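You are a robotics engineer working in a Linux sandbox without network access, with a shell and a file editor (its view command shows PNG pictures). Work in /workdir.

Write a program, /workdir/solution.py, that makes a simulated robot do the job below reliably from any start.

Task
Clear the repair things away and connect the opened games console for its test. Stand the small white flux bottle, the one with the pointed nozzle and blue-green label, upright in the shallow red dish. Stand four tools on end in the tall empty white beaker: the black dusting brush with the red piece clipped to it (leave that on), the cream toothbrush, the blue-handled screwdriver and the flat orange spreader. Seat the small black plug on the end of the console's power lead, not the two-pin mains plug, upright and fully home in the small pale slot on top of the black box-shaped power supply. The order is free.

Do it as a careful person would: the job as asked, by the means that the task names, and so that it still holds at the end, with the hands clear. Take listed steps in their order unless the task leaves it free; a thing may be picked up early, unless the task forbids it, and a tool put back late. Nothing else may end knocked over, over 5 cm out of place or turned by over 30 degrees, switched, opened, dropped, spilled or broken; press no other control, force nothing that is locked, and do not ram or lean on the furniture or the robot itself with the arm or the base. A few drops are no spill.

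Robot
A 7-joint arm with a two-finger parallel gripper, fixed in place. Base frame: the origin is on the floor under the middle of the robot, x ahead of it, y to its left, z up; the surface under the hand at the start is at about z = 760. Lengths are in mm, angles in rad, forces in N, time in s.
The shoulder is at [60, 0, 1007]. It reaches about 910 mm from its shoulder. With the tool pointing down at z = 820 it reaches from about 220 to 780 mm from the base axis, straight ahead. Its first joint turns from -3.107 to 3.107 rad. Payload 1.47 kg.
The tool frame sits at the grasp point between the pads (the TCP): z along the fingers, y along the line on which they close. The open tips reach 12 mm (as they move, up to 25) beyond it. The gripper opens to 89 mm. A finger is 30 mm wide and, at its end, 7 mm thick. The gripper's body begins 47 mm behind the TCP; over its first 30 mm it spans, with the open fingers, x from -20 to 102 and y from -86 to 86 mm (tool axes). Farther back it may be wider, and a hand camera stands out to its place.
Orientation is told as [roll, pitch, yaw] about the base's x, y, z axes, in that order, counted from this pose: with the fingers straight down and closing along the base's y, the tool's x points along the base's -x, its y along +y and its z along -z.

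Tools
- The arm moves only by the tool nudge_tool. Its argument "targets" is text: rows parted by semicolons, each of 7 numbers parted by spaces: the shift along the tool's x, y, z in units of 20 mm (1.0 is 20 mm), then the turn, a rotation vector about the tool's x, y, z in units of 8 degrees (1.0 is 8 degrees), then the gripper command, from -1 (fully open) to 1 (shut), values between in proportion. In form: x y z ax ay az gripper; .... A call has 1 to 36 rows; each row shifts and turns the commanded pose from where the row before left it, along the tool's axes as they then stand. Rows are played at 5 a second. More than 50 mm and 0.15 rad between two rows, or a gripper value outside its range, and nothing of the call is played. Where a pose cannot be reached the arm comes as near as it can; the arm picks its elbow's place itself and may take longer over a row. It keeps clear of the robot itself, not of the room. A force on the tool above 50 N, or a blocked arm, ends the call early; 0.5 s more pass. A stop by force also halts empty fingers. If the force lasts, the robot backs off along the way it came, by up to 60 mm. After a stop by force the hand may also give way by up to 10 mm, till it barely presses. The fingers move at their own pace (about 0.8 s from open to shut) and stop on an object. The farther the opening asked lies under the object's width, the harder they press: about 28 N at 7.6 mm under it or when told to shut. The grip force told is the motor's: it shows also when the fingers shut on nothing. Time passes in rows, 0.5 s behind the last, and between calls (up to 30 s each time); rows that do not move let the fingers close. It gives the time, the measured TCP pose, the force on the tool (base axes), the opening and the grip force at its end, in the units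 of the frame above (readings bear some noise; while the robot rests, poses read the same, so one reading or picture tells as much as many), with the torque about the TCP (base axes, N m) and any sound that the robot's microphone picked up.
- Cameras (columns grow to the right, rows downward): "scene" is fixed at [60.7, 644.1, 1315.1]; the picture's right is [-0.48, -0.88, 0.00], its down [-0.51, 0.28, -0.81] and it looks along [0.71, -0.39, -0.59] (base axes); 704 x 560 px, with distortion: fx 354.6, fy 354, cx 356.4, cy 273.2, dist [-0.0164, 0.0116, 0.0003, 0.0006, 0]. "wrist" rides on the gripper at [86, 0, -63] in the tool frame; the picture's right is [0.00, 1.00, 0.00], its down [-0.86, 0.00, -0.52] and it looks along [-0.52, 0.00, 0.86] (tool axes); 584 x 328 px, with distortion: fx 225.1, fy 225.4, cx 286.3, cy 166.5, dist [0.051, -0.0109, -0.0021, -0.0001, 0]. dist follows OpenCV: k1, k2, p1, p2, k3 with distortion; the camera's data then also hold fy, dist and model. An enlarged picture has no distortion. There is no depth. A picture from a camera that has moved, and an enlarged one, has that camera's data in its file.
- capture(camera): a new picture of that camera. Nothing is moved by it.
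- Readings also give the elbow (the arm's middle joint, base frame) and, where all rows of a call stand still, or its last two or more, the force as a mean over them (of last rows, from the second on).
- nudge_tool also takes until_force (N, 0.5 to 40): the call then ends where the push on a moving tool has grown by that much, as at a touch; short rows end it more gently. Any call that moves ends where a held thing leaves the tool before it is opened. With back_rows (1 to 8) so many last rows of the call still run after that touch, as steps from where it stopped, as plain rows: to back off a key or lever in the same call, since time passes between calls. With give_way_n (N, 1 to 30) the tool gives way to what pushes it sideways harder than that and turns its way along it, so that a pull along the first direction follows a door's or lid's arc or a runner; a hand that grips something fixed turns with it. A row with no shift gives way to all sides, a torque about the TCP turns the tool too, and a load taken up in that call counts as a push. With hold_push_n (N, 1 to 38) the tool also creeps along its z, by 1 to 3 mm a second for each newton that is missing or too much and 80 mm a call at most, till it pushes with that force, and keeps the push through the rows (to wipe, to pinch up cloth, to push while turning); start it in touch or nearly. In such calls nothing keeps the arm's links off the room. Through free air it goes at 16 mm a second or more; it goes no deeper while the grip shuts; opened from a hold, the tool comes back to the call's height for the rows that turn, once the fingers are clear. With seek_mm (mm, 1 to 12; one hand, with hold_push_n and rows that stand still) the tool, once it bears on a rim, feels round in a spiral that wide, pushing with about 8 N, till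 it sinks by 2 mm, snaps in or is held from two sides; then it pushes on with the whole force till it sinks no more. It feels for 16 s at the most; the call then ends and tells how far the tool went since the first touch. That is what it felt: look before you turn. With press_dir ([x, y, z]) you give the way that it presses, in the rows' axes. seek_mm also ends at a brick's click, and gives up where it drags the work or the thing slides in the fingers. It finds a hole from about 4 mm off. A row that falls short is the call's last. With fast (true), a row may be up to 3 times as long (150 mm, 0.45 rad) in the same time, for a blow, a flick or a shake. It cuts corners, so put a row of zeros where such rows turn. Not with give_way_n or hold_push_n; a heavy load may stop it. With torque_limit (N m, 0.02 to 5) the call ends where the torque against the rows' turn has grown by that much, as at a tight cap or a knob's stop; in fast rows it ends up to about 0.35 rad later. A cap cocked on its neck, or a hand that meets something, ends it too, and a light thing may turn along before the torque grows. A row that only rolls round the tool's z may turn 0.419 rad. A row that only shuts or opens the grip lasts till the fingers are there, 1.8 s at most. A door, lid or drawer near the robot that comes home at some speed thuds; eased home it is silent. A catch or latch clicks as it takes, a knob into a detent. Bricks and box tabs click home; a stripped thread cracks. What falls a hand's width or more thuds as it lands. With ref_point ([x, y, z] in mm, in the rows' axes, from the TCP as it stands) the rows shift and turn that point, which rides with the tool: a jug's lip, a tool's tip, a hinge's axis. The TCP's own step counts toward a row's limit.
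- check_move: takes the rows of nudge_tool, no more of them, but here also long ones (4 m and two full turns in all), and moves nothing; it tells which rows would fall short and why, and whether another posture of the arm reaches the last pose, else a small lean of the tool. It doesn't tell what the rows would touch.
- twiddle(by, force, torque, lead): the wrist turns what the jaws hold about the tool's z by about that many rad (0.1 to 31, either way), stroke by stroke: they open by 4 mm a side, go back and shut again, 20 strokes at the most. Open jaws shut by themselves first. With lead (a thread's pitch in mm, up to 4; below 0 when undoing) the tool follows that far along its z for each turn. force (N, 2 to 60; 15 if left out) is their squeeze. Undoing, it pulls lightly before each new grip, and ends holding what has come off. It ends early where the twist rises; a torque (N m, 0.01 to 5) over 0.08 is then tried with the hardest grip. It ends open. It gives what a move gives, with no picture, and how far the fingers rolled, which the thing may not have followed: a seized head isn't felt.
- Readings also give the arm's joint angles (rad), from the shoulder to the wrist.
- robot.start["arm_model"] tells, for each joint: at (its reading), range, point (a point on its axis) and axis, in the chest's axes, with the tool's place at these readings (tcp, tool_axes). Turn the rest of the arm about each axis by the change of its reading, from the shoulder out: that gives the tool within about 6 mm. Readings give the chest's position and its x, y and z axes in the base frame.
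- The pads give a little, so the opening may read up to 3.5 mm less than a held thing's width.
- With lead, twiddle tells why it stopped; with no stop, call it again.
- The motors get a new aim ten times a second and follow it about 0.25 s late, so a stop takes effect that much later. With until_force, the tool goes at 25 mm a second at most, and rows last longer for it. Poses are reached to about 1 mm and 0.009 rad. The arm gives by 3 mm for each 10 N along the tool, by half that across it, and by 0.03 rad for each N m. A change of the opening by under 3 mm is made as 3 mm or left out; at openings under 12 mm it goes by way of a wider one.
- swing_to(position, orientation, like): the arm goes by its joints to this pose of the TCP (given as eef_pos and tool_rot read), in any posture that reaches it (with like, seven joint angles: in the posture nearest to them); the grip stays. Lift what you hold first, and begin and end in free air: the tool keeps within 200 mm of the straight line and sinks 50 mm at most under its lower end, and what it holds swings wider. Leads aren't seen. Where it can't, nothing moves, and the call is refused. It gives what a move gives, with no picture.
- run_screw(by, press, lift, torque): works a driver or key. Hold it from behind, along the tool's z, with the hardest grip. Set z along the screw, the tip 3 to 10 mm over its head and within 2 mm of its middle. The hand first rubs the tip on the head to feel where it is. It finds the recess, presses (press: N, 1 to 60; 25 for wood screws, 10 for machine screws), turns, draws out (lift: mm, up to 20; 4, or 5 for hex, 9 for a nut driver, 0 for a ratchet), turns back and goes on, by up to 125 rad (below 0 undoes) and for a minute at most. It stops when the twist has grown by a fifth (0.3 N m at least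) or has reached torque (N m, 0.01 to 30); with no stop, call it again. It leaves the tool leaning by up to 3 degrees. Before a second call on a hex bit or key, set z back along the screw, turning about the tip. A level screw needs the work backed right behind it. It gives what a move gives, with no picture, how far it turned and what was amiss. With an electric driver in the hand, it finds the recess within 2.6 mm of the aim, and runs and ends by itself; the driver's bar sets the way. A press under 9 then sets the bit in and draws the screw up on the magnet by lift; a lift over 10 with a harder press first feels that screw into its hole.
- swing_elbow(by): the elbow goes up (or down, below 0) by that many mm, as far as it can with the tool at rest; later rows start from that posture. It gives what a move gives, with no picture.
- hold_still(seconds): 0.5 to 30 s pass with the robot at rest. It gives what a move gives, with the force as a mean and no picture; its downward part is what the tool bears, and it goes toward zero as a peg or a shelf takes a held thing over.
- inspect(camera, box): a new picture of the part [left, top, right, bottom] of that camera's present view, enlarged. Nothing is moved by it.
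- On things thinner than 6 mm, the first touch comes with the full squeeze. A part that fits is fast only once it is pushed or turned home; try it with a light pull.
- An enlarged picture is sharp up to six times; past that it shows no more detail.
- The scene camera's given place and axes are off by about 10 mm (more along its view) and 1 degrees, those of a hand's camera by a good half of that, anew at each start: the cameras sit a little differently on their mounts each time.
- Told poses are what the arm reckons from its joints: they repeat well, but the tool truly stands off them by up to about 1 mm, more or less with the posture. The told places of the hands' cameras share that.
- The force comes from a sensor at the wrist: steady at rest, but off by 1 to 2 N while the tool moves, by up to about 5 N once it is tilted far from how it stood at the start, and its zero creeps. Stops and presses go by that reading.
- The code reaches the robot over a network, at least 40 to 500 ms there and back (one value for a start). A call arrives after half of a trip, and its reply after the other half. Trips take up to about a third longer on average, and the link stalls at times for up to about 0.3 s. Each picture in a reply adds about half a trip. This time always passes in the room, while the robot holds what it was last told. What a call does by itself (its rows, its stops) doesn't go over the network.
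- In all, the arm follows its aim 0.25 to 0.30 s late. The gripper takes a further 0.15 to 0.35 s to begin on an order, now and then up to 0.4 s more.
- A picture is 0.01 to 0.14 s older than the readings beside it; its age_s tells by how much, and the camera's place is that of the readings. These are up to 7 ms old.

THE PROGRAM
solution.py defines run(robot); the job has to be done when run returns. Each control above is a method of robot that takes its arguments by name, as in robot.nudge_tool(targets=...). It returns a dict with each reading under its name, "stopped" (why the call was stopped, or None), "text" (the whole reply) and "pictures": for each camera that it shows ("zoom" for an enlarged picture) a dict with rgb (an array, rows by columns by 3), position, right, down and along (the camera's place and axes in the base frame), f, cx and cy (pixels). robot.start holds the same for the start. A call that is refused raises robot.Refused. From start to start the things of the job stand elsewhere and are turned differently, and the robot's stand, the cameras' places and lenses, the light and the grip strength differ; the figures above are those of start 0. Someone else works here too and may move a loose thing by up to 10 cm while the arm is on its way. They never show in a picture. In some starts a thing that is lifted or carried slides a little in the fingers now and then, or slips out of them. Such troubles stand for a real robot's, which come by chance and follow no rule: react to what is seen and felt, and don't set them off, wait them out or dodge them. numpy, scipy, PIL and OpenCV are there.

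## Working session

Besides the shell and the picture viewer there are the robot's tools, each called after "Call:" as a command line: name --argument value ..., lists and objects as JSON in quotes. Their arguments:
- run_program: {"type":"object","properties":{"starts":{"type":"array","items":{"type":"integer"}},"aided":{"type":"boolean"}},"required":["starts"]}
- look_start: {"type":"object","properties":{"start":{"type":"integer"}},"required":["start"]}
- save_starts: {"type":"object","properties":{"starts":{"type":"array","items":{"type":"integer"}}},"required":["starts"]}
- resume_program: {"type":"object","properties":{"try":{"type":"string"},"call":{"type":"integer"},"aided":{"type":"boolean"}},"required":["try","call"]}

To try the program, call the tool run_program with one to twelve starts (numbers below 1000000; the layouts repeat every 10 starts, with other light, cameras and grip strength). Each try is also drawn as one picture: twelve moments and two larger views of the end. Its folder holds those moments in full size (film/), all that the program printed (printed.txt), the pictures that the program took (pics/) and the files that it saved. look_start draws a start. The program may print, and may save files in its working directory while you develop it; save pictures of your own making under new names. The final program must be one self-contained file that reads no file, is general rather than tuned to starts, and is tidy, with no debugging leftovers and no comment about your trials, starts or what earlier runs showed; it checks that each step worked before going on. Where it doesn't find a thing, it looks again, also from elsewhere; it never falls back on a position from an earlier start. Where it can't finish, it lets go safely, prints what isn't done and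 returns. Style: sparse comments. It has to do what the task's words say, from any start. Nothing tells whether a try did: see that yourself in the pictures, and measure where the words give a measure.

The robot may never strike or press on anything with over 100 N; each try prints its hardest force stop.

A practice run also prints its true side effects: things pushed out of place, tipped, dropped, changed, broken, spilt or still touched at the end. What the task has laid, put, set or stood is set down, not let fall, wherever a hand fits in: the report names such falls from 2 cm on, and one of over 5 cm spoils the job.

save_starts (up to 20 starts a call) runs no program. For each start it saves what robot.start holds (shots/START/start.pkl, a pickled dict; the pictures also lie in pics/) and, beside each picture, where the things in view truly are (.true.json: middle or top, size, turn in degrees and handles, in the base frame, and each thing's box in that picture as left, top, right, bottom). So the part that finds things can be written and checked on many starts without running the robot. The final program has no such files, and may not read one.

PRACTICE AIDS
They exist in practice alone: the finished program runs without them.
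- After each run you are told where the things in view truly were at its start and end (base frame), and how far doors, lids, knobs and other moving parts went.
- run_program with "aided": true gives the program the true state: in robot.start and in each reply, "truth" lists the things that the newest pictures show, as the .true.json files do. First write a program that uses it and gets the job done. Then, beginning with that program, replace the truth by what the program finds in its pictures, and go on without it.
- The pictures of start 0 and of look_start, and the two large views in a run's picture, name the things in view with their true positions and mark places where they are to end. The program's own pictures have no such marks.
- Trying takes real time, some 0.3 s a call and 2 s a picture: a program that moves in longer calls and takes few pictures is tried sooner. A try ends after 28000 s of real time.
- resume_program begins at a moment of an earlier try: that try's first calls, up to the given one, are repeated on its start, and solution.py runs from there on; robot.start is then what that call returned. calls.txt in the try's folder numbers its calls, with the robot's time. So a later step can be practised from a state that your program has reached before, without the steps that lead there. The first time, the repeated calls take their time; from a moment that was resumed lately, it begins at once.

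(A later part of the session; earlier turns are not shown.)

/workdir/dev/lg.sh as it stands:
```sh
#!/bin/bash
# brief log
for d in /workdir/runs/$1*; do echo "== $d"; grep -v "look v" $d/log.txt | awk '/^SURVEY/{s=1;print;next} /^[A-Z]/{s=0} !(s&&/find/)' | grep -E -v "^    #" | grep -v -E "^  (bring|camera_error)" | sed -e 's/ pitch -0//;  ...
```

```bash
cd /workdir; dev/lg.sh 018_start49 140 | sed 's/ q\[.*//; s/opt \[.*\] z\[.*\] cost/cost/' | awk '/^STAND_TOOL screwdriver/{p=1} /^STAND_TOOL brush/{p=0} /^STAND_BOTTLE/{p=1} /^BRING/{p=0} p' | head -60
```

```text
STAND_TOOL screwdriver (#89)
PICK screwdriver (#89)
 chose cost 1.7 grip(-25, 0, 1.5) (10, -10, -10)
 find(screwdriver [v22]) -> screwdriver@[420.5 493.5 760. ] yaw 132 sc 0.87 TRUE [419, 496, 767] yaw 132.0 tilt 0 z [760, 775]
 close_on(cost 0.9 grip(-25, 0, 1.5) (10, -10, -10) qNone) -> False 
 find(screwdriver [v23]) -> screwdriver@[430.5 500.4 760. ] yaw 130 sc 0.88 TRUE [429, 503, 767] yaw 130.0 tilt 0 z [760, 775]
 chose cost 1.8 grip(-25, 0, 1.5) (10, -20, -10)
 find(screwdriver [v24]) -> screwdriver@[430.9 499.8 760. ] yaw 130 sc 0.89 TRUE [429, 503, 767] yaw 130.0 tilt 0 z [760, 775]
 close_on(cost 1.5 grip(-25, 0, 1.5) (10, -20, -10) qNone) -> False 
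 find(screwdriver [v25]) -> screwdriver@[449.2 508.5 760. ] yaw 114 sc 0.91 TRUE [448, 512, 767] yaw 114.0 tilt 0 z [760, 775]
 chose cost 2.0 grip(-25, 0, 1.5) (10, -10, -10)
 find(screwdriver [v26]) -> screwdriver@[449.2 509. 760. ] yaw 114 sc 0.92 TRUE [448, 512, 767] yaw 114.0 tilt 0 z [760, 775]
 close_on(cost 0.9 grip(-25, 0, 1.5) (10, -10, -10) qNone) -> False 
 find(screwdriver [v27]) -> screwdriver@[463.7 513.9 760. ] yaw 109 sc 0.91 TRUE [463, 517, 767] yaw 109.0 tilt 0 z [760, 775]
 chose cost 3.4 grip(-25, 0, 1.5) (10, -20, -10)
 find(screwdriver [v28]) -> screwdriver@[463.1 513.7 760. ] yaw 109 sc 0.92 TRUE [463, 517, 767] yaw 109.0 tilt 0 z [760, 775]
 close_on(cost 1.5 grip(-25, 0, 1.5) (10, -20, -10) qNone) -> False 
 find(screwdriver [v29]) -> screwdriver@[479.1 514.9 760. ] yaw 97 sc 0.93 TRUE [479, 519, 767] yaw 97.0 tilt 0 z [760, 775]
 chose cost 4.4 grip(-25, 0, 1.5) (10, -10, -10)
 find(screwdriver [v30]) -> screwdriver@[479.5 514.9 760. ] yaw 97 sc 0.93 TRUE [479, 519, 767] yaw 97.0 tilt 0 z [760, 775]
 close_on(cost 0.9 grip(-25, 0, 1.5) (10, -10, -10) qNone) -> False 
 find(screwdriver [v31]) -> screwdriver@[486.5 516.5 760. ] yaw 93 sc 0.93 TRUE [486, 520, 767] yaw 93.0 tilt 0 z [760, 775]
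 chose cost 5.1 grip(-25, 0, 1.5) (10, -20, -10)
 find(screwdriver [v32]) -> screwdriver@[486.2 515.7 760. ] yaw 93 sc 0.93 TRUE [486, 520, 767] yaw 93.0 tilt 0 z [760, 775]
 close_on(cost 1.5 grip(-25, 0, 1.5) (10, -20, -10) qNone) -> False 
 find(screwdriver [v33]) -> screwdriver@[503.7 514.2 760. ] yaw 77 sc 0.93 TRUE [504, 517, 767] yaw 77.0 tilt 0 z [760, 775]
 pick TROUBLE the fingers could not take the screwdriver
 stand_tool TROUBLE the fingers could not take the screwdriver
FREE_HAND (#158)
SURVEY (#159)
STAND_TOOL screwdriver (#181)
PICK screwdriver (#181)
 chose cost 5.5 grip(-25, 0, 1.5) (10, -10, -10)
 find(screwdriver [v41]) -> screwdriver@[503.5 513.5 760. ] yaw 78 sc 0.93 TRUE [504, 517, 767] yaw 77.0 tilt 0 z [760, 775]
 close_on(cost 0.9 grip(-25, 0, 1.5) (10, -10, -10) qNone) -> False 
 find(screwdriver [v42]) -> screwdriver@[513.2 512. 760. ] yaw 69 sc 0.91 TRUE [514, 516, 767] yaw 68.0 tilt 0 z [760, 775]
 chose cost 7.5 grip(-25, 0, 1.5) (10, 0, -10)
 find(screwdriver [v43]) -> screwdriver@[512.9 511.7 760. ] yaw 69 sc 0.91 TRUE [514, 516, 767] yaw 68.0 tilt 0 z [760, 775]
 find(screwdriver [v44]) -> screwdriver@[513.9 510.2 760. ] yaw 67 sc 0.50 TRUE [516, 515, 768] yaw 68.0 tilt 1 z [760, 775]
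 close_on(cost 0.7 grip(-25, 0, 1.5) (10, 0, -10) qNone) -> True 
PUT_DOWN (#205)
 chose cost 0.4 goal [447.9 534. 760. ] drop 0.0 side 0 c0.3
PICK screwdriver (#213)
 chose cost 0.1 grip(-53, 0, 1.5) (45, 0, 0)
 find(screwdriver [v45]) -> screwdriver@[446.5 536. 760. ] yaw 54 sc 0.93 TRUE [448, 539, 767] yaw 54.0 tilt 0 z [760, 775]
 find(screwdriver [v46]) -> screwdriver@[447.6 535.8 760. ] yaw 55 sc 0.77 TRUE [449, 539, 767] yaw 54.0 tilt 0 z [760, 775]
 close_on(cost 0.0 grip(-53, 0, 1.5) (45, 0, 0) qNone) -> True 
STAND_BOTTLE flux bottle (#296)
PICK flux bottle (#296)
 pick TROUBLE the flux bottle was not found
 stand_bottle TROUBLE the flux bottle was not found
FREE_HAND (#296)
SURVEY (#297)
STAND_BOTTLE flux bottle (#320)
PICK flux bottle (#320)
 chose cost 0.1 grip(0, 0, 38) (38, 120, 0)
 find(flux bottle [v66]) -> flux bottle@[357.2 638.6 760. ] yaw 0 sc 0.99 TRUE [357, 640, 803] yaw 113.0 tilt 0 z [760, 846]
 close_on(cost 0.0 grip(0, 0, 38) (38, 120, 0) qNone) -> True 
```

```bash
cd /workdir; for s in 41 45 48 49; do echo $s; grep -h "HAND" runs/018_start$s/log.txt | grep -v plug | sed 's/true-est (thing axes)//; s/  */ /g; s/HAND //' | paste -sd'|' ; done; grep "find(flux bottle \[7" runs/018_start49/log.txt | cut -c1-90; dev/lg.sh 018_start45 150 | sed 's/ q\[.*//' | awk '/^PICK screw/{p=1} /^SEAT/{p=0} p' | grep -v "find(beaker\|HAND\|load "
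```

```text
41
FREE_(#53)|FREE_(#123)|FREE_(#144)| v44 screwdriver [ 2.1 -0.1 -0.6] tilt true 22 est 20| v45 screwdriver [ 2.8 0.6 -1. ] tilt true 86 est 85| v49 brush [-0.6 5.3 -2.5] tilt true 7 est 5| v50 brush [ 1. 1.8 -6.6] tilt true 89 est 84|FREE_(#269)|FREE_(#295)|FREE_(#321)| v83 flux bottle [ 3.1 0.1 -4.7] tilt true 4 est 3| v84 flux bottle [ 3.4 -0.2 -9.5] tilt true 6 est 3| v85 flux bottle [ 4.3 0.2 -10.5] tilt true 8 est 3|FREE_(#388)| v94 flux bottle [ 0.5 -0. -0.8] tilt true 3 est 3| v98 toothbrush [-0.5 -0.7 0.3] tilt true 20 est 20| v99 toothbrush [-1. 1. 0.5] tilt true 91 est 92
45
 v10 spreader [ 2.1 -0.1 1.6] tilt true 4 est 5| v11 spreader [2.9 0.1 1.2] tilt true 83 est 85| v15 screwdriver [10.7 -4.8 -6.3] tilt true 20 est 13| v16 screwdriver [11.2 -0.1 -5.4] tilt true 86 est 84| v20 brush [ 2.7 2.5 -4. ] tilt true 7 est 5| v21 brush [ 2.3 0.8 -3.8] tilt true 7 est 5| v22 brush [ 2.7 0.6 -3.2] tilt true 86 est 85|FREE_(#118)| v32 brush [ 3.3 -0.9 0.6] tilt true 5 est 5| v33 brush [10.2 -0.7 -0.6] tilt true 84 est 85| v34 brush [10. -1.2 -1. ] tilt true 4 est 5| v35 brush [13.4 -1.5 -0.4] tilt true 83 est 85| v42 flux bottle [ 2.7 0.1 -0.3] tilt true 3 est 3| v46 toothbrush [-0.7 0.5 0.3] tilt true 5 est 5| v47 toothbrush [-0.5 0.6 1. ] tilt true 84 est 84
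48
 v10 spreader [ 1.1 -0.5 -0. ] tilt true 4 est 5| v11 spreader [-0.4 1.1 0.7] tilt true 83 est 85| v15 screwdriver [ 4.9 -3.2 -2.5] tilt true 20 est 20| v16 screwdriver [ 5.6 -0.1 -2.7] tilt true 85 est 85| v20 brush [ 1.1 1.1 -2.2] tilt true 5 est 5| v21 brush [ 1. 1. -2.7] tilt true 84 est 85| v22 brush [ 1.2 1. -3. ] tilt true 6 est 5| v23 brush [ 7.9 0. -2.6] tilt true 83 est 84| v30 flux bottle [-0.2 1. -4.4] tilt true 3 est 3| v34 toothbrush [ 0. 0.3 -3.2] tilt true 22 est 20| v35 toothbrush [-0.2 -0.7 -2.9] tilt true 87 est 85|FREE_(#210)|FREE_(#232)|FREE_(#253)
49
FREE_(#34)| v19 spreader [ 1. -0. 0.6] tilt true 12 est 13| v20 spreader [ 1.2 -0.3 0.9] tilt true 84 est 85|FREE_(#158)| v47 screwdriver [ 2.9 1.3 -3.4] tilt true 24 est 20| v48 screwdriver [ 3.6 0.2 -3.4] tilt true 88 est 85| v52 brush [2.1 2.2 0.8] tilt true 4 est 5| v53 brush [1.5 2.7 1. ] tilt true 84 est 85|FREE_(#296)| v67 flux bottle [ 1.7 -0.1 -0.4] tilt true 3 est 3| v71 toothbrush [-2.4 1.1 -5.9] tilt true 23 est 20| v72 toothbrush [ -2.6 0.6 -11.3] tilt true 97 est 90
  find(flux bottle [7]) -> flux bottle@[357. 639. 760.] yaw 0 pitch -0 sc 0.89 TRUE [357.0
  find(flux bottle [7]) -> flux bottle@[356.5 638.8 760. ] yaw 0 pitch -0 sc 0.83 TRUE [35
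  find(flux bottle [7]) -> None TRUE [357.0, 640.0, 803.0] yaw 113.0 tilt 0 z [760.0, 846.
  find(flux bottle [7]) -> flux bottle@[357.  638.8 760. ] yaw 0 pitch -0 sc 0.91 TRUE [35
PICK screwdriver (#52)
 chose opt [425.2 722.7 790.5] z[-0.13 0.6 -0.79] cost 4.4 grip(-53, 0, 1.5) (38, -42, 0)
 find(screwdriver [v13]) -> screwdriver@[382.5 757. 760. ] yaw 145 sc 0.91 TRUE [381, 760, 767] yaw 145.0 tilt 0 z [760, 775]
 find(screwdriver [v14]) -> screwdriver@[399.5 779.1 760. ] yaw 118 sc 0.84 TRUE [398, 784, 768] yaw 118.0 tilt 12 z [759, 777]
 close_on(opt [426.9 723.2 790.5] z[-0.14 0.6 -0.79] cost 4.1 grip(-53, 0, 1.5) (38, -42, 0) qNone) -> True 
BRING beaker (#65)
 chose opt [ 230.6 -156. 1046.9] z[ 0. 0.42 -0.91] cost 1.6
 rim_centre(v15 [329. -83.3 890. ]) -> [328.6 -84.1 890. ] 
 chose opt [331.8 -81.7 894.7] z[ 0.32 0.67 -0.68] cost 0.7 goal [16. 23.4 75.5] drop 7 side 90 c0.2
 rim_centre(v16 [328.6 -84.1 890. ]) -> [331.6 -82.1 890. ] 
 insert(opt [331.8 -81.7 894.7] z[ 0.32 0.67 -0.68] cost 0.7 goal [16. 23.4 75.5] drop 7 side 90 c0.2
 rim_centre(v17 [328.5 -81.9 890. ]) -> [330.2 -82.2 890. ] 
 check_beaker() -> [spreader, screwdriver] 
 IN paste spreader r 27 dir 114 yaw -52.0 tilt 79 z [764, 889]
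 IN torx screwdriver r 29 dir 56 yaw -147.0 tilt 86 z [763, 896]
STAND_TOOL brush (#86)
PICK brush (#86)
 chose opt [750.3 283.1 786.1] z[ 0.49 0.11 -0.87] cost 0.3 grip(-37, 0, 2) (30, 4, 0)
 find(brush [v18]) -> brush@[783.9 285.1 760. ] yaw 10 sc 0.60 TRUE [818, 291, 769] yaw -81.0 tilt 0 z [760, 779]
 find(brush [v19]) -> brush@[783.7 283.9 760. ] yaw 10 sc 0.53 TRUE [819, 291, 770] yaw -80.0 tilt 1 z [759, 781]
 close_on(opt [750.7 279.6 786.1] z[ 0.49 0.12 -0.87] cost 0.0 grip(-37, 0, 2) (30, 4, 0) qNone) -> True 
BRING beaker (#97)
 chose opt [ 378.6 31.1 1046.9] z[ 0.21 -0.37 -0.91] cost 1.6
 rim_centre(v20 [327.9 -82.4 890. ]) -> [328.9 -81.9 890. ] 
 chose opt [333.7 -96.4 914.8] z[-0.2 0.79 -0.58] cost 2.7 goal [ -2.2 8.3 119.6] drop 19 side 465 c1.7
 insert(opt [333.7 -96.4 914.8] z[-0.2 0.79 -0.58] cost 2.7 goal [ -2.2 8.3 119.6] drop 19 side 465 c1.7
BRING beaker (#105)
 chose opt [ 377.3 31.4 1046.9] z[ 0.21 -0.37 -0.91] cost 1.5
 rim_centre(v21 [328.1 -81.6 890. ]) -> [329.1 -81.6 890. ] 
 chose opt [330. -96.8 914.8] z[ 0.01 0.81 -0.58] cost 2.7 goal [ 0. 8.5 119.6] drop 19 side 450 c1.7
 rim_centre(v22 [329.1 -81.6 890. ]) -> [333.1 -77.6 890. ] 
 insert(opt [330. -96.8 914.8] z[ 0.01 0.81 -0.58] cost 2.7 goal [ 0. 8.5 119.6] drop 19 side 450 c1.7
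 stand_tool TROUBLE the brush does not go down into the beaker
PUT_DOWN (#118)
 chose opt [411.5 94.5 787. ] z[ 0.47 -0.18 -0.86] cost 2.3 goal [441.5 81.1 760. ] drop 0.0 side 0 c2.2
SURVEY (#131)
STAND_TOOL brush (#153)
PICK brush (#153)
 chose opt [410.8 93.8 786.1] z[ 0.45 -0.21 -0.87] cost 0.5 grip(-37, 0, 2) (30, -4, 0)
 find(brush [v30]) -> brush@[443.5 82.6 760. ] yaw -22 sc 0.57 TRUE [475, 70, 772] yaw -112.0 tilt 3 z [759, 785]
 find(brush [v31]) -> brush@[442. 81.2 760. ] yaw -22 sc 0.55 TRUE [476, 69, 772] yaw -112.0 tilt 3 z [760, 784]
 close_on(opt [412.1 94.8 786.1] z[ 0.45 -0.22 -0.87] cost 0.0 grip(-37, 0, 2) (30, -4, 0) qNone) -> True 
BRING beaker (#164)
 chose opt [ 377.4 30.5 1046.9] z[ 0.21 -0.37 -0.91] cost 1.5
 rim_centre(v32 [327.7 -82.1 890. ]) -> [329.2 -81.6 890. ] 
 chose opt [334.1 -96.1 915.4] z[-0.22 0.79 -0.58] cost 2.9 goal [ -2.2 8.3 119.6] drop 19 side 465 c1.7
 rim_centre(v33 [329.2 -81.6 890. ]) -> [330.2 -79.1 890. ] 
 insert(opt [334.1 -96.1 915.4] z[-0.22 0.79 -0.58] cost 2.9 goal [ -2.2 8.3 119.6] drop 19 side 465 c1.7
BRING beaker (#174)
 chose opt [ 377.6 31.7 1046.9] z[ 0.21 -0.37 -0.91] cost 1.5
 rim_centre(v34 [329.3 -82.9 890. ]) -> [329. -82.2 890. ] 
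 chose opt [329.9 -97.5 915.4] z[-0.01 0.82 -0.58] cost 2.9 goal [ 0. 8.5 119.6] drop 19 side 450 c1.7
 rim_centre(v35 [329. -82.2 890. ]) -> [331. -80.2 890. ] 
 insert(opt [329.9 -97.5 915.4] z[-0.01 0.82 -0.58] cost 2.9 goal [ 0. 8.5 119.6] drop 19 side 450 c1.7
 rim_centre(v36 [330.2 -81.5 890. ]) -> [329. -81.4 890. ] 
 check_beaker() -> [spreader, brush, screwdriver] 
 IN paste spreader r 27 dir 114 yaw -52.0 tilt 79 z [764, 889]
 IN torx screwdriver r 30 dir 57 yaw -139.0 tilt 85 z [763, 896]
 IN dusting brush r 2 dir 180 yaw 180.0 tilt 79 z [763, 896]
```

```bash
cd /workdir && ls dev dev/src && wc -l dev/src/* && cat dev/src/00_base.py dev/src/10_view.py
```

```text
dev:
build.sh
exp_core.py
kin.py
lab.py
lg.sh
lib0.py
mont.py
overlay.py
p1.py
p2.py
p3.py
p4.py
rect.py
show.py
src
sub.py
sum.sh
t1.py
t10.py
t11.py
t12.py
t2.py
t3.py
t4.py
t5.py
t6.py
t7.py
t8.py
t8b.py
t9.py
tab.py

dev/src:
00_base.py
10_view.py
20_things.py
22_bench.py
24_arm.py
28_plans.py
30_job.py
   79 dev/src/00_base.py
  174 dev/src/10_view.py
  217 dev/src/20_things.py
   81 dev/src/22_bench.py
  288 dev/src/24_arm.py
  111 dev/src/28_plans.py
  373 dev/src/30_job.py
 1323 total
"""Stand the repair tools in the beaker and the flux bottle in the dish, and plug the console in.

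Lengths are in mm and angles in rad. Places are in the base frame unless a name says otherwise.
"""
from contextlib import suppress
from dataclasses import dataclass, replace
from itertools import combinations, product

import cv2
import numpy as np
from scipy import ndimage
from scipy.optimize import least_squares
from scipy.spatial import cKDTree
from scipy.spatial.transform import Rotation

DEG = np.pi / 180
UP = np.array([0., 0., 1.])
TABLE = 760.
SHOULDER = np.array([60., 0., 1007.])

OPEN = 89.
TOOL_DOWN = np.diag([-1., 1., -1.])
CAMERA = np.array([86., 0., -63.])
CAMERA_AXES = np.array([[0., 1., 0.], [-.8558, 0., -.5174], [-.5174, 0., .8558]]).T


class Trouble(Exception):
    """A step did not work out."""


class Refusal(Trouble):
    """The robot did not take a call, and nothing moved."""


def unit(v):
    return v / np.linalg.norm(v, axis=-1, keepdims=True)


def heading(angle):
    return np.stack([np.cos(angle), np.sin(angle), np.zeros_like(angle, float)], -1)


def bearing(v):
    return np.arctan2(v[1], v[0])


def wrap(angle):
    return (angle + np.pi) % (2 * np.pi) - np.pi


def apart(a, b):
    return np.hypot(a[0] - b[0], a[1] - b[1])


def at_height(p, z):
    return np.array([p[0], p[1], z], float)


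def turn(vector):
    return Rotation.from_rotvec(vector).as_matrix()


def turn_between(a, b):
    axis = np.cross(a, b)
    sine = np.linalg.norm(axis)
    return turn(axis / max(sine, 1e-9) * np.arctan2(sine, a @ b))


def hand(azimuth, tilt=0., roll=0.):
    """Tool axes with the camera on the side `azimuth` and the fingers tilted towards that side."""
    ahead = heading(azimuth)
    x = np.cos(tilt) * ahead + np.sin(tilt) * UP
    z = np.sin(tilt) * ahead - np.cos(tilt) * UP
    return turn(roll * ahead) @ np.stack([x, np.cross(z, x), z], 1)


def tip_reach(gap):
    """How far the finger tips stand beyond the TCP."""
    return np.sqrt(55 ** 2 - (35.5 - (OPEN - gap) / 2) ** 2) - 29.9


# ---------------------------------------------------------------- pictures

WOOD = np.array([.33, .31])


def ramp(x, zero, one):
    return np.clip((x - zero) / (one - zero), 0, 1)


def band(x, low, high, soft):
    return ramp(x, low - soft, low + soft) * ramp(x, high + soft, high - soft)


# Colour classes over log(red / green), log(green / blue) and log brightness relative to the bench.
COLOURS = {
    'wood': lambda a, b, v: band(a, .21, .47, .03) * band(b - a, -.14, .1, .03) * ramp(v, .75, .55),
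    'bench': lambda a, b, v: band(a, .25, .43, .03) * band(b - a, -.1, .04, .03),
    'grey': lambda a, b, v: band(a, -.15, .2, .07) * band(b - a, -.12, .2, .04),
    'pale': lambda a, b, v: band(a, -.1, .21, .05) * band(b - a, -.1, .2, .04) * ramp(v, -.35, .1),
    'straw': lambda a, b, v: band(a, -.05, .21, .04) * ramp(b - a, .11, .22),
    'cream': lambda a, b, v: COLOURS['straw'](a, b, v) * ramp(v, 0, .4),
    'orange': lambda a, b, v: ramp(a, .27, .36) * ramp(b, .4, .52) * ramp(b - a, -.15, 0) * ramp(v, -.4, -.1),
    'sheen': lambda a, b, v: ramp(a - .45 * b, -.06, -.01) * ramp(b, .2, .3) * ramp(b - a, -.15, 0) * ramp(v, .35, .55),
    'glossy orange': lambda *tone: np.maximum(COLOURS['orange'](*tone), COLOURS['sheen'](*tone)),
    'red': lambda a, b, v: ramp(a, .2, .4) * ramp(b - a, -.12, -.28),
    'blue': lambda a, b, v: ramp(b, .05, -.2) * ramp(b - a, -.03, -.18),
    'teal': lambda a, b, v: ramp(a, -.05, -.3) * band(b, -.35, .2, .06),
    'label': lambda *tone: np.maximum(COLOURS['grey'](*tone), COLOURS['teal'](*tone)),
    'black': lambda a, b, v: COLOURS['grey'](a, b, v) * ramp(v, .7, .2),
    'other': lambda *tone: 1 - COLOURS['wood'](*tone),
    'black on wood': lambda *tone: np.maximum(COLOURS['black'](*tone), .6 * COLOURS['other'](*tone)),
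    'light': lambda a, b, v: v,
}


class View:
    """A picture with its camera, and with colours measured against the bench top."""

    def __init__(self, picture, tcp, axes, white=None):
        self.rgb = picture['rgb']
        self.focal = np.array([picture['f'], picture.get('fy', picture['f'])])
        self.centre = np.array([picture['cx'], picture['cy']])
        self.dist = np.array(picture.get('dist', np.zeros(5)), float)
        self.told_place = np.array(picture['position'], float)
        self.told_axes = np.array([picture[k] for k in ('right', 'down', 'along')], float).T
        self.mount = axes @ CAMERA_AXES
        self.correct(np.zeros(6))
        self.clear = np.ones(self.rgb.shape[:2], np.uint8)
        self.maps = {}
        logs = np.log(cv2.GaussianBlur(self.rgb.astype(np.float32), (0, 0), .6) + 2)
        self.tone = np.stack([logs[..., 0] - logs[..., 1], logs[..., 1] - logs[..., 2], logs[..., 1]])
        self.white = self._white_balance(white)
        self.tone -= self.white[:, None, None].astype(np.float32)

    def correct(self, error):
        self.place = self.told_place + self.mount @ error[:3]
        self.axes = turn(self.mount @ error[3:]) @ self.told_axes

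    def cover(self, solids):
        """A mask of the picture that is 1 on these convex solids."""
        mask = np.zeros_like(self.clear)
        for corners in solids:
            cv2.fillConvexPoly(mask, cv2.convexHull(np.round(self.project(corners)).astype(np.int32)), 1)
        return mask

    def hide(self, solids):
        self.clear &= 1 - self.cover(solids)
        self.maps = {}

    def _white_balance(self, known):
        tone = self.tone[:, ::3, ::3].reshape(3, -1)
        chroma = WOOD if known is None else WOOD + known[:2]
        for radius in (.14, .1, .06, .06) if known is None else (.06,):
            near = np.hypot(tone[0] - chroma[0], tone[1] - chroma[1]) < radius
            if near.mean() < .08:
                return np.array([0, 0, np.median(tone[2])]) if known is None else known
            chroma = np.median(tone[:2, near], axis=1)
        return np.append(chroma - WOOD if known is None else known[:2], np.median(tone[2, near]))

    def project(self, points, distort=True):
        local = (points - self.place) @ self.axes
        depth = np.maximum(local[..., 2], 1)
        x, y = local[..., 0] / depth, local[..., 1] / depth
        if distort and self.dist.any():
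            k1, k2, p1, p2, k3 = self.dist
            r = np.minimum(x * x + y * y, 3)
            x, y = (x * k + 2 * p1 * x * y + p2 * (r + 2 * x * x),
                    y * k + 2 * p2 * x * y + p1 * (r + 2 * y * y))
        return np.clip(np.stack([x, y], -1) * self.focal + self.centre, -1e4, 1e4)

    def sight(self, pixels):
        """Directions of pixels in the camera's axes."""
        flat = ((np.reshape(pixels, (-1, 1, 2)) - self.centre) / self.focal).astype(float)
        flat = cv2.undistortPoints(flat, np.eye(3), self.dist)[:, 0]
        return unit(np.column_stack([flat, np.ones(len(flat))]))

    def colour(self, name):
        if name not in self.maps:
            self.maps[name] = np.where(self.clear > 0, COLOURS[name](*self.tone), np.nan).astype(np.float32)
        return self.maps[name]

    def sample(self, name, points):
        """A colour class at these points, NaN where the picture does not show them."""
        pixels = self.project(points).astype(np.float32)
        count = pixels.size // 2
        rows = np.resize(pixels, (-(-count // 500), 500, 2))
        values = cv2.remap(self.colour(name), rows, None, cv2.INTER_LINEAR, borderValue=np.nan)
        return values.ravel()[:count].reshape(pixels.shape[:-1])

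    def outline(self, corners, count=48):
        """Points along the silhouette of a convex solid, and the outward directions there."""
        pixels = self.project(corners, distort=False)
        order = cv2.convexHull(pixels.astype(np.float32), returnPoints=False)[:, 0]
        order = np.append(order, order[0])
        lengths = np.linalg.norm(np.diff(pixels[order], axis=0), axis=1) + 1e-6
        places = np.interp((np.arange(count) + .5) / count * lengths.sum(),
                           np.append(0, np.cumsum(lengths)), np.arange(len(order)))
        edge = places.astype(int)
        along = corners[order[edge + 1]] - corners[order[edge]]
        points = corners[order[edge]] + along * (places - edge)[:, None]
        outward = unit(np.cross(along, points - self.place) + 1e-9)
        return points, outward * np.sign((outward * (points - corners.mean(0))).sum())


def finger_solids(gap, margin=3.):
    tip = tip_reach(gap) + margin
    section = ((-margin, tip), (9 + margin, tip), (-margin, -42), (26 + margin, -32))
    return [np.array([(x, side * (gap / 2 + y), z) for x in (-15 - margin, 15 + margin) for y, z in section])
            for side in (-1, 1)]


def camera_error(views):
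    """Shift and turn of the hand camera on its mount, from features that overlapping views share."""
    sift, matcher = cv2.SIFT_create(2500, contrastThreshold=.015), cv2.BFMatcher()
    features = []
    for view in views:
        grey = cv2.cvtColor(view.rgb, cv2.COLOR_RGB2GRAY)
        keys, codes = sift.detectAndCompute(grey, view.clear)
        features.append((view.sight(np.array([k.pt for k in keys]) - .25), codes))
    pairs = []
    for i, j in combinations(range(len(views)), 2):
        found = matcher.knnMatch(features[i][1], features[j][1], 2)
        found = np.array([(m.queryIdx, m.trainIdx) for m, n in found if m.distance < .8 * n.distance])
        if len(found) > 5:
            pairs.append((views[i], views[j], features[i][0][found[:, 0]], features[j][0][found[:, 1]]))

    def crossings(error):
        for view in views:
            view.correct(error)
        misses, heights = [], []
        for one, other, a, b in pairs:
            a, b, base = a @ one.axes.T, b @ other.axes.T, other.place - one.place
            normal = np.cross(a, b)
            square = (normal ** 2).sum(1) + 1e-9
            misses.append(normal @ base / np.sqrt(square))
            heights.append(one.place[2] + a[:, 2] * (np.cross(base, b) * normal).sum(1) / square - TABLE)
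        return np.concatenate(misses), np.concatenate(heights)

    error = np.zeros(6)
    for limit in (20, 8, 3, 2):
        miss, height = crossings(error)
        good = (np.abs(miss) < limit) & (height > -30) & (height < 180)
        level = np.median(height[good & (height < 2 * limit)])
        flat = good & (np.abs(height - level) < limit + 1)

        def residuals(e):
            m, h = crossings(e)
            return np.concatenate([m[good], h[flat] / 2, e[:3] / 5, e[3:] / .01])
        error = least_squares(residuals, error, loss='soft_l1', f_scale=.7, x_scale=[1] * 3 + [.002] * 3).x
    crossings(error)
    return error
```

```bash
cd /workdir && cat dev/src/20_things.py dev/src/22_bench.py
```

```text
# ---------------------------------------------------------------- things

def box(x0, x1, half_width, z0, z1):
    return np.array(list(product((x0, x1), (-half_width, half_width), (z0, z1))), float)


def drum(*rings, x=0.):
    """An upright round solid from (radius, height) pairs."""
    circle = heading(np.arange(0, 360, 10) * DEG)
    return np.concatenate([circle * radius + [x, 0, z] for radius, z in rings])


def rod(z, *rings):
    """A lying round solid from (x, y, radius) triples."""
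    circle = np.roll(heading(np.arange(0, 360, 30) * DEG), 1, axis=1)
    return np.concatenate([circle * radius + [x, y, z] for x, y, radius in rings])


@dataclass(eq=False)
class Shape:
    """Convex parts as (colour, weight, corners), over the bench top; the first is the one searched for."""
    name: str
    parts: list
    round: bool = False
    least: float = .45

    def balls(self):
        """Spheres (x, y, z, radius) that roughly fill it."""
        balls = []
        for _, _, corners in self.parts:
            low, high = corners.min(0), corners.max(0)
            radius = np.sort(high - low)[1] / 2
            reach = np.maximum((high - low) / 2 - radius, 0)
            count = int(reach.max() / 6) + 2
            balls += [(*((low + high) / 2 + reach * s), radius) for s in np.linspace(-1, 1, count)]
        return np.array(balls)


@dataclass(eq=False)
class Sighting:
    shape: Shape
    place: np.ndarray
    axes: np.ndarray
    score: float = 0.

    @property
    def yaw(self):
        return bearing(self.axes[:, 0])

    def point(self, local):
        return self.place + np.asarray(local, float) @ self.axes.T

    def solids(self):
        return [self.point(corners) for _, _, corners in self.shape.parts]

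    def balls(self):
        balls = self.shape.balls()
        return np.column_stack([self.point(balls[:, :3]), balls[:, 3]])

    def carried(self, p, axes):
        """From the axes of a tool at this pose into the base frame."""
        return replace(self, place=p + axes @ self.place, axes=axes @ self.axes)

    def held(self, p, axes):
        return replace(self, place=(self.place - p) @ axes, axes=axes.T @ self.axes)


BEAKER_RADIUS, BEAKER_HEIGHT, BEAKER_FLOOR = 47.5, 130., 4.
DISH_FLOOR = 4.
SUPPLY_HEIGHT, SOCKET = 48., np.array([61.5, 0., 48.])
BARREL_END, BARREL_LENGTH = np.array([0., 0., 2.]), 19.

BEAKER = Shape('beaker', [('grey', 1, drum((43, 0), (BEAKER_RADIUS, BEAKER_HEIGHT)))], True)
DISH = Shape('dish', [('red', 1, drum((31, 0), (40, 11), (43, 19)))], True)
BOTTLE = Shape('flux bottle', [('label', 2, drum((17.5, 0), (17.5, 72), (13, 80), (12, 96))),
                               ('pale', 1, drum((17.5, 62), (17.5, 72), (12, 96), (2.5, 117)))], True)
SPREADER = Shape('spreader', [('glossy orange', 2, box(-62.5, 37.5, 5.3, 0, 8.5)),
                              ('glossy orange', 1, box(37.5, 62.5, 7.5, 0, 1.5))])
SCREWDRIVER = Shape('screwdriver', [('blue', 2, rod(7.5, (-65.5, 0, 5), (-60, 0, 7.5), (8, 0, 7))),
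                                    ('other', 1, rod(7.5, (10.5, 0, 2), (65.5, 0, 1.5)))])
TOOTHBRUSH = Shape('toothbrush', [('cream', 2, rod(6, (-28, 0, 4.5), (-10, 0, 7), (65, 0, 7.5), (94, 0, 3.5))),
                                  ('cream', .5, rod(5, (-60, 0, 3.6), (-28, 0, 3.6))),
                                  ('grey', 1, box(-94, -66, 7, 7, 15))])
BRUSH = Shape('brush', [('red', 2, box(-33, -4.5, 33.5, 3, 16)),
                        ('grey', 1, box(-4.5, 4.5, 38.5, 1, 18)),
                        ('black', .5, rod(9, (5, -1, 7.5), (21, 0, 7.5), (48, 10, 7.5))),
                        ('black', .5, rod(9, (48, 10, 7.5), (98, 20, 4)))])
SUPPLY = Shape('power supply', [('grey', 1, box(-78, 78, 35, 0, SUPPLY_HEIGHT)),
                                ('light', .5, drum((6, SUPPLY_HEIGHT), x=SOCKET[0]))], least=.35)
PLUG = Shape('plug', [('black on wood', 1, np.vstack([drum((5, 15), (5, 18.6), x=-3), rod(18, (19, 0, 3))]))], least=.5)


def mean_seen(values, axis, unseen=0.):
    seen = np.isfinite(values)
    count = seen.sum(axis)
    return np.where(count > 0, np.where(seen, values, 0).sum(axis) / np.maximum(count, 1), unseen)


def agreement(sighting, views, moves, pivot, margin):
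    """For each small shift and turn: how much more the parts have their colours inside than outside."""
    turns = turn(moves[:, 3:]).transpose(0, 2, 1)
    total = np.zeros(len(moves))
    for colour, weight, corners in sighting.shape.parts:
        depth = np.sort(np.ptp(corners, axis=0))[:2].max() / 2 * .7
        steps = []
        for view in views:
            points, outward = view.outline(sighting.point(corners))
            pixel = np.linalg.norm(points[0] - view.place) / view.focal[0]
            near = max(margin, pixel)
            offsets = np.array([-min(3 * near, depth), -min(near, depth / 1.5), 1.3 * near, 3 * near])
            probes = (points + offsets[:, None, None] * outward - pivot).reshape(-1, 3)
            values = view.sample(colour, probes @ turns + (pivot + moves[:, :3])[:, None]).reshape(len(moves), 4, -1)
            steps.append((values[:, :2].sum(1) - values[:, 2:].sum(1)) / 2)
        steps = np.hstack(steps)
        total += weight * np.nansum(steps, 1) / np.maximum(np.isfinite(steps).sum(1), 34)
    return total / sum(part[1] for part in sighting.shape.parts)


def refine(sighting, views, steps, shifts=np.eye(3)[:2], turns=(UP,), pivot=(0, 0, 0)):
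    """Pattern search along some directions, and about some axes through a point of the thing."""
    size = max(np.abs(corners - pivot).max() for _, _, corners in sighting.shape.parts)
    freedoms = [(*shift, 0, 0, 0) for shift in shifts]
    freedoms += [(0, 0, 0, *(axis * 1.5 / size)) for axis in turns
                 if not (sighting.shape.round and abs(axis @ sighting.axes[:, 2]) > .9)]
    pattern = np.array(list(product((0, -1, 1), repeat=len(freedoms)))) @ np.array(freedoms, float)
    for step in steps:
        for _ in range(4):
            centre = sighting.point(pivot)
            scores = agreement(sighting, views, pattern * step, centre, step)
            best = scores.argmax()
            shift, rotation = pattern[best, :3] * step, turn(pattern[best, 3:] * step)
            sighting = Sighting(sighting.shape, centre + shift + rotation @ (sighting.place - centre),
                                rotation @ sighting.axes, scores[best])
            if best == 0:
                break
    return sighting


def guesses(shape, views, low, high, count):
    """The likeliest places and yaws of a shape's first part within a patch of the bench."""
    colour, _, corners = shape.parts[0]
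    extent = np.ptp(corners[:, :2], axis=0)
    cell = np.clip(extent.min() / 4, 2, 6)
    middle = at_height((corners.min(0) + corners.max(0)) / 2, .75 * corners[:, 2].max())
    x, y = np.meshgrid(np.arange(low[0], high[0], cell), np.arange(low[1], high[1], cell), indexing='ij')
    grid = np.stack([x, y, np.full_like(x, TABLE + middle[2])], -1)
    values = np.array([view.sample(colour, grid) for view in views])
    image = (np.nansum(values, 0) / (np.isfinite(values).sum(0) + .5)).astype(np.float32)
    half = int(extent.max() * .6 / cell) + 5
    yaws = np.arange(0, np.pi, 4 if shape.round else min(extent.min() / extent.max(), .25))
    responses = []
    for yaw in yaws:
        inside = np.zeros((2 * half + 1,) * 2, np.uint8)
        flat = ((corners - middle) @ turn(UP * yaw).T)[:, 1::-1] / cell + half
        cv2.fillConvexPoly(inside, cv2.convexHull(np.round(flat).astype(np.int32)), 1)
        around = cv2.dilate(inside, np.ones((9, 9))) - cv2.dilate(inside, np.ones((3, 3)))
        responses.append(cv2.filter2D(image, -1, inside / inside.sum() - around / around.sum()))
    best, which = np.max(responses, 0), np.argmax(responses, 0)
    peaks = np.argwhere((best == ndimage.maximum_filter(best, half)) & (best > .12))
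    peaks = sorted(map(tuple, peaks), key=lambda at: -best[at])[:count]
    return [Sighting(shape, at_height(grid[at] - turn(UP * yaw) @ middle, TABLE), turn(UP * yaw)) for at in peaks
            for yaw in yaws[which[at]] + np.array([0] if shape.round else [0, np.pi])]


def find(shape, views, near=None, within=130., count=5):
    """The best sighting of a shape, anywhere on the bench or near a place; None if there is no good one."""
    low, high = ((150, -500), (1020, 950)) if near is None else (near[:2] - within - 70, near[:2] + within + 70)
    found = [refine(guess, views, (3, 1.5, .8)) for guess in guesses(shape, views, low, high, count)]
    found = [s for s in found if 140 < apart(s.place, SHOULDER) < 950
             and (near is None or apart(s.place, near) < within)]
    if not found:
        return None
    best = max(found, key=lambda s: s.score)
    ends = [best] if shape.round else [best, replace(best, axes=turn(UP * np.pi) @ best.axes)]
    best = max((refine(end, views, (3, 1.5, .8, .3)) for end in ends), key=lambda s: s.score)
    return best if best.score > shape.least else None


def level_shifts(guess, reach, step):
    return guess + np.mgrid[-reach:reach:step, -reach:reach:step, :1].reshape(3, -1).T


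def peak(centres, scores, least):
    return centres[scores > scores.max() - .03].mean(0) if scores.max() > least else None


def arcs(view, centres, radii, angles):
    """The picture's brightness along level arcs, by radius, centre and angle."""
    return np.array([view.sample('light', centres[:, None] + heading(angles) * radius) for radius in radii])


def ring_centre(view, guess, reach):
    """The middle of the socket's pale ring, or None."""
    centres = level_shifts(guess, reach, .3)
    hole, inner, outer, top = arcs(view, centres, (2.3, 3.5, 5.4, 6.6), np.arange(0, 360, 10) * DEG)
    edges = [np.nansum(np.tanh(step / .2), 1) / 36 for step in (outer - top, inner - hole)]
    return peak(centres, np.abs(edges[0]) + edges[1], 1.2)


def barrel_centre(view, guess, ahead):
    """The middle of an end of the plug's dark barrel, from its edge on the side `ahead`, or None."""
    centres = level_shifts(guess, 9, .3)
    centres = centres[np.abs((centres - guess) @ np.cross(UP, ahead)) < 4]
    light = arcs(view, centres, (2, 3.4, 4.8, 6), bearing(ahead) + np.arange(-65, 66, 5) * DEG)
    return peak(centres, np.nan_to_num(np.tanh((light[3] - light[:3].max(0)) / .7)).mean(1), .2)


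def rim_centre(view, guess):
    """The middle of the beaker's rim, which shows as a thin bright line, or None."""
    centres, outward = level_shifts(guess, 16, 1), heading(np.arange(0, 360, 5) * DEG)
    across = 3.5 * unit(np.cross(guess + outward * BEAKER_RADIUS - view.place, np.cross(UP, outward)))
    rim, *sides = (view.sample('light', centres[:, None] + outward * (BEAKER_RADIUS - 1) + side * across)
                   for side in (0, -1, 1))
    ridge = np.tanh((rim - np.maximum(*sides)) / .08)
    return peak(centres, np.nansum(ridge, 1) / np.maximum(np.isfinite(ridge).sum(1), 25), .3)


# ---------------------------------------------------------------- room on the bench

class Bench:
    """Where the things of the job are, and how high everything else stands."""
    CELL = 8.
    CORNER = np.array([120., -500., TABLE + CELL / 2])
    SIZE = (112, 182, 28)
    LEVELS = (np.arange(SIZE[2]) + 1) * CELL
    LOW_CLUTTER = 90.

    def __init__(self):
        self.things = {}
        self.heights = np.zeros(self.SIZE[:2])
        self.inset = np.zeros(self.SIZE[:2])
        self.beaker_top = BEAKER_HEIGHT
        self.field = np.full(self.SIZE, 200.)
        self.hollow = None
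        self.contents = np.zeros((0, 3))

    def carve(self, views):
        """Space is free wherever a camera sees the wood through it. Only pale things can be tall."""
        grid = self.CORNER + np.moveaxis(np.indices(self.SIZE), 0, -1) * self.CELL
        wood, solid, pale = np.zeros((3, *self.SIZE), np.float32)
        for view in views:
            known = view.cover([corners for seen in self.things.values() for corners in seen.solids()])
            view.maps['bare'] = cv2.erode(np.nan_to_num(view.colour('wood')), np.ones((3, 3)))
            view.maps['clutter'] = view.colour('other') * (1 - cv2.dilate(known, np.ones((9, 9))))
            wood += view.sample('bare', grid) > .6
            clutter = view.sample('clutter', grid) > .5
            solid += clutter
            pale += clutter & (view.sample('pale', grid) > .5)
        self._outline(mean_seen(np.array([view.sample('bench', grid[:, :, 0]) for view in views]), 0) > .45)
        filled = np.cumprod(wood == 0, axis=2) * (solid >= 2)
        filled *= (self.LEVELS <= self.LOW_CLUTTER) | (pale >= .75 * solid)
        heights = (filled * self.LEVELS).max(2) * (self.inset > self.CELL)
        self.heights = np.maximum(ndimage.grey_opening(heights, 2), np.minimum(heights, self.CELL))

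    def _outline(self, bare):
        patches, _ = ndimage.label(ndimage.binary_opening(bare, np.ones((4, 4))))
        cells = np.argwhere((patches > 0) & (np.bincount(patches.ravel())[patches] > 120))
        top = np.zeros(self.SIZE[:2], np.uint8)
        if len(cells) > 3:
            cv2.fillConvexPoly(top, cv2.convexHull(cells[:, ::-1].astype(np.int32)), 1)
        self.inset = (ndimage.distance_transform_edt(top) - ndimage.distance_transform_edt(1 - top)) * self.CELL

    def regard(self, but=None, open_beaker=False):
        """Prepare distances to everything but the thing being handled."""
        heights = self.heights.copy()
        self.hollow = self.things[BEAKER].place if open_beaker else None
        for shape, seen in self.things.items():
            if shape is not but and not (shape is BEAKER and open_beaker):
                for corners in seen.solids():
                    cells = np.round((corners - self.CORNER)[:, 1::-1] / self.CELL).astype(np.int32)
                    top = self.beaker_top if shape is BEAKER else corners[:, 2].max() - TABLE
                    part = cv2.fillConvexPoly(np.zeros_like(heights), cv2.convexHull(cells), float(top))
                    heights = np.maximum(heights, part)
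        free = self.LEVELS - self.CELL / 2 > heights[..., None]
        self.field = ndimage.distance_transform_edt(free, self.CELL) - self.CELL / 2

    def _lookup(self, values, points):
        cells = np.moveaxis((points - self.CORNER) / self.CELL, -1, 0)
        return ndimage.map_coordinates(values, cells[:values.ndim], order=1, mode='nearest')

    def distance(self, points):
        beyond = np.maximum(points[..., 2] - TABLE - self.SIZE[2] * self.CELL, 0)
        distance = self._lookup(self.field, points) + .8 * beyond
        if self.hollow is not None:
            off = points - self.hollow
            wall = np.hypot(np.hypot(off[..., 0], off[..., 1]) - BEAKER_RADIUS + 1.5,
                            np.maximum(off[..., 2] - BEAKER_HEIGHT + 1.5, 0))
            distance = np.minimum(distance, wall - 1.5)
            near = np.hypot(off[..., 0], off[..., 1]) < BEAKER_RADIUS + 20
            if len(self.contents):
                distance[near] = np.minimum(distance[near], cKDTree(self.contents).query(off[near])[0] + 1)
        return distance

    def from_edge(self, points):
        """How far inside the bench top's edge these points lie."""
        return self._lookup(self.inset, points)
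```

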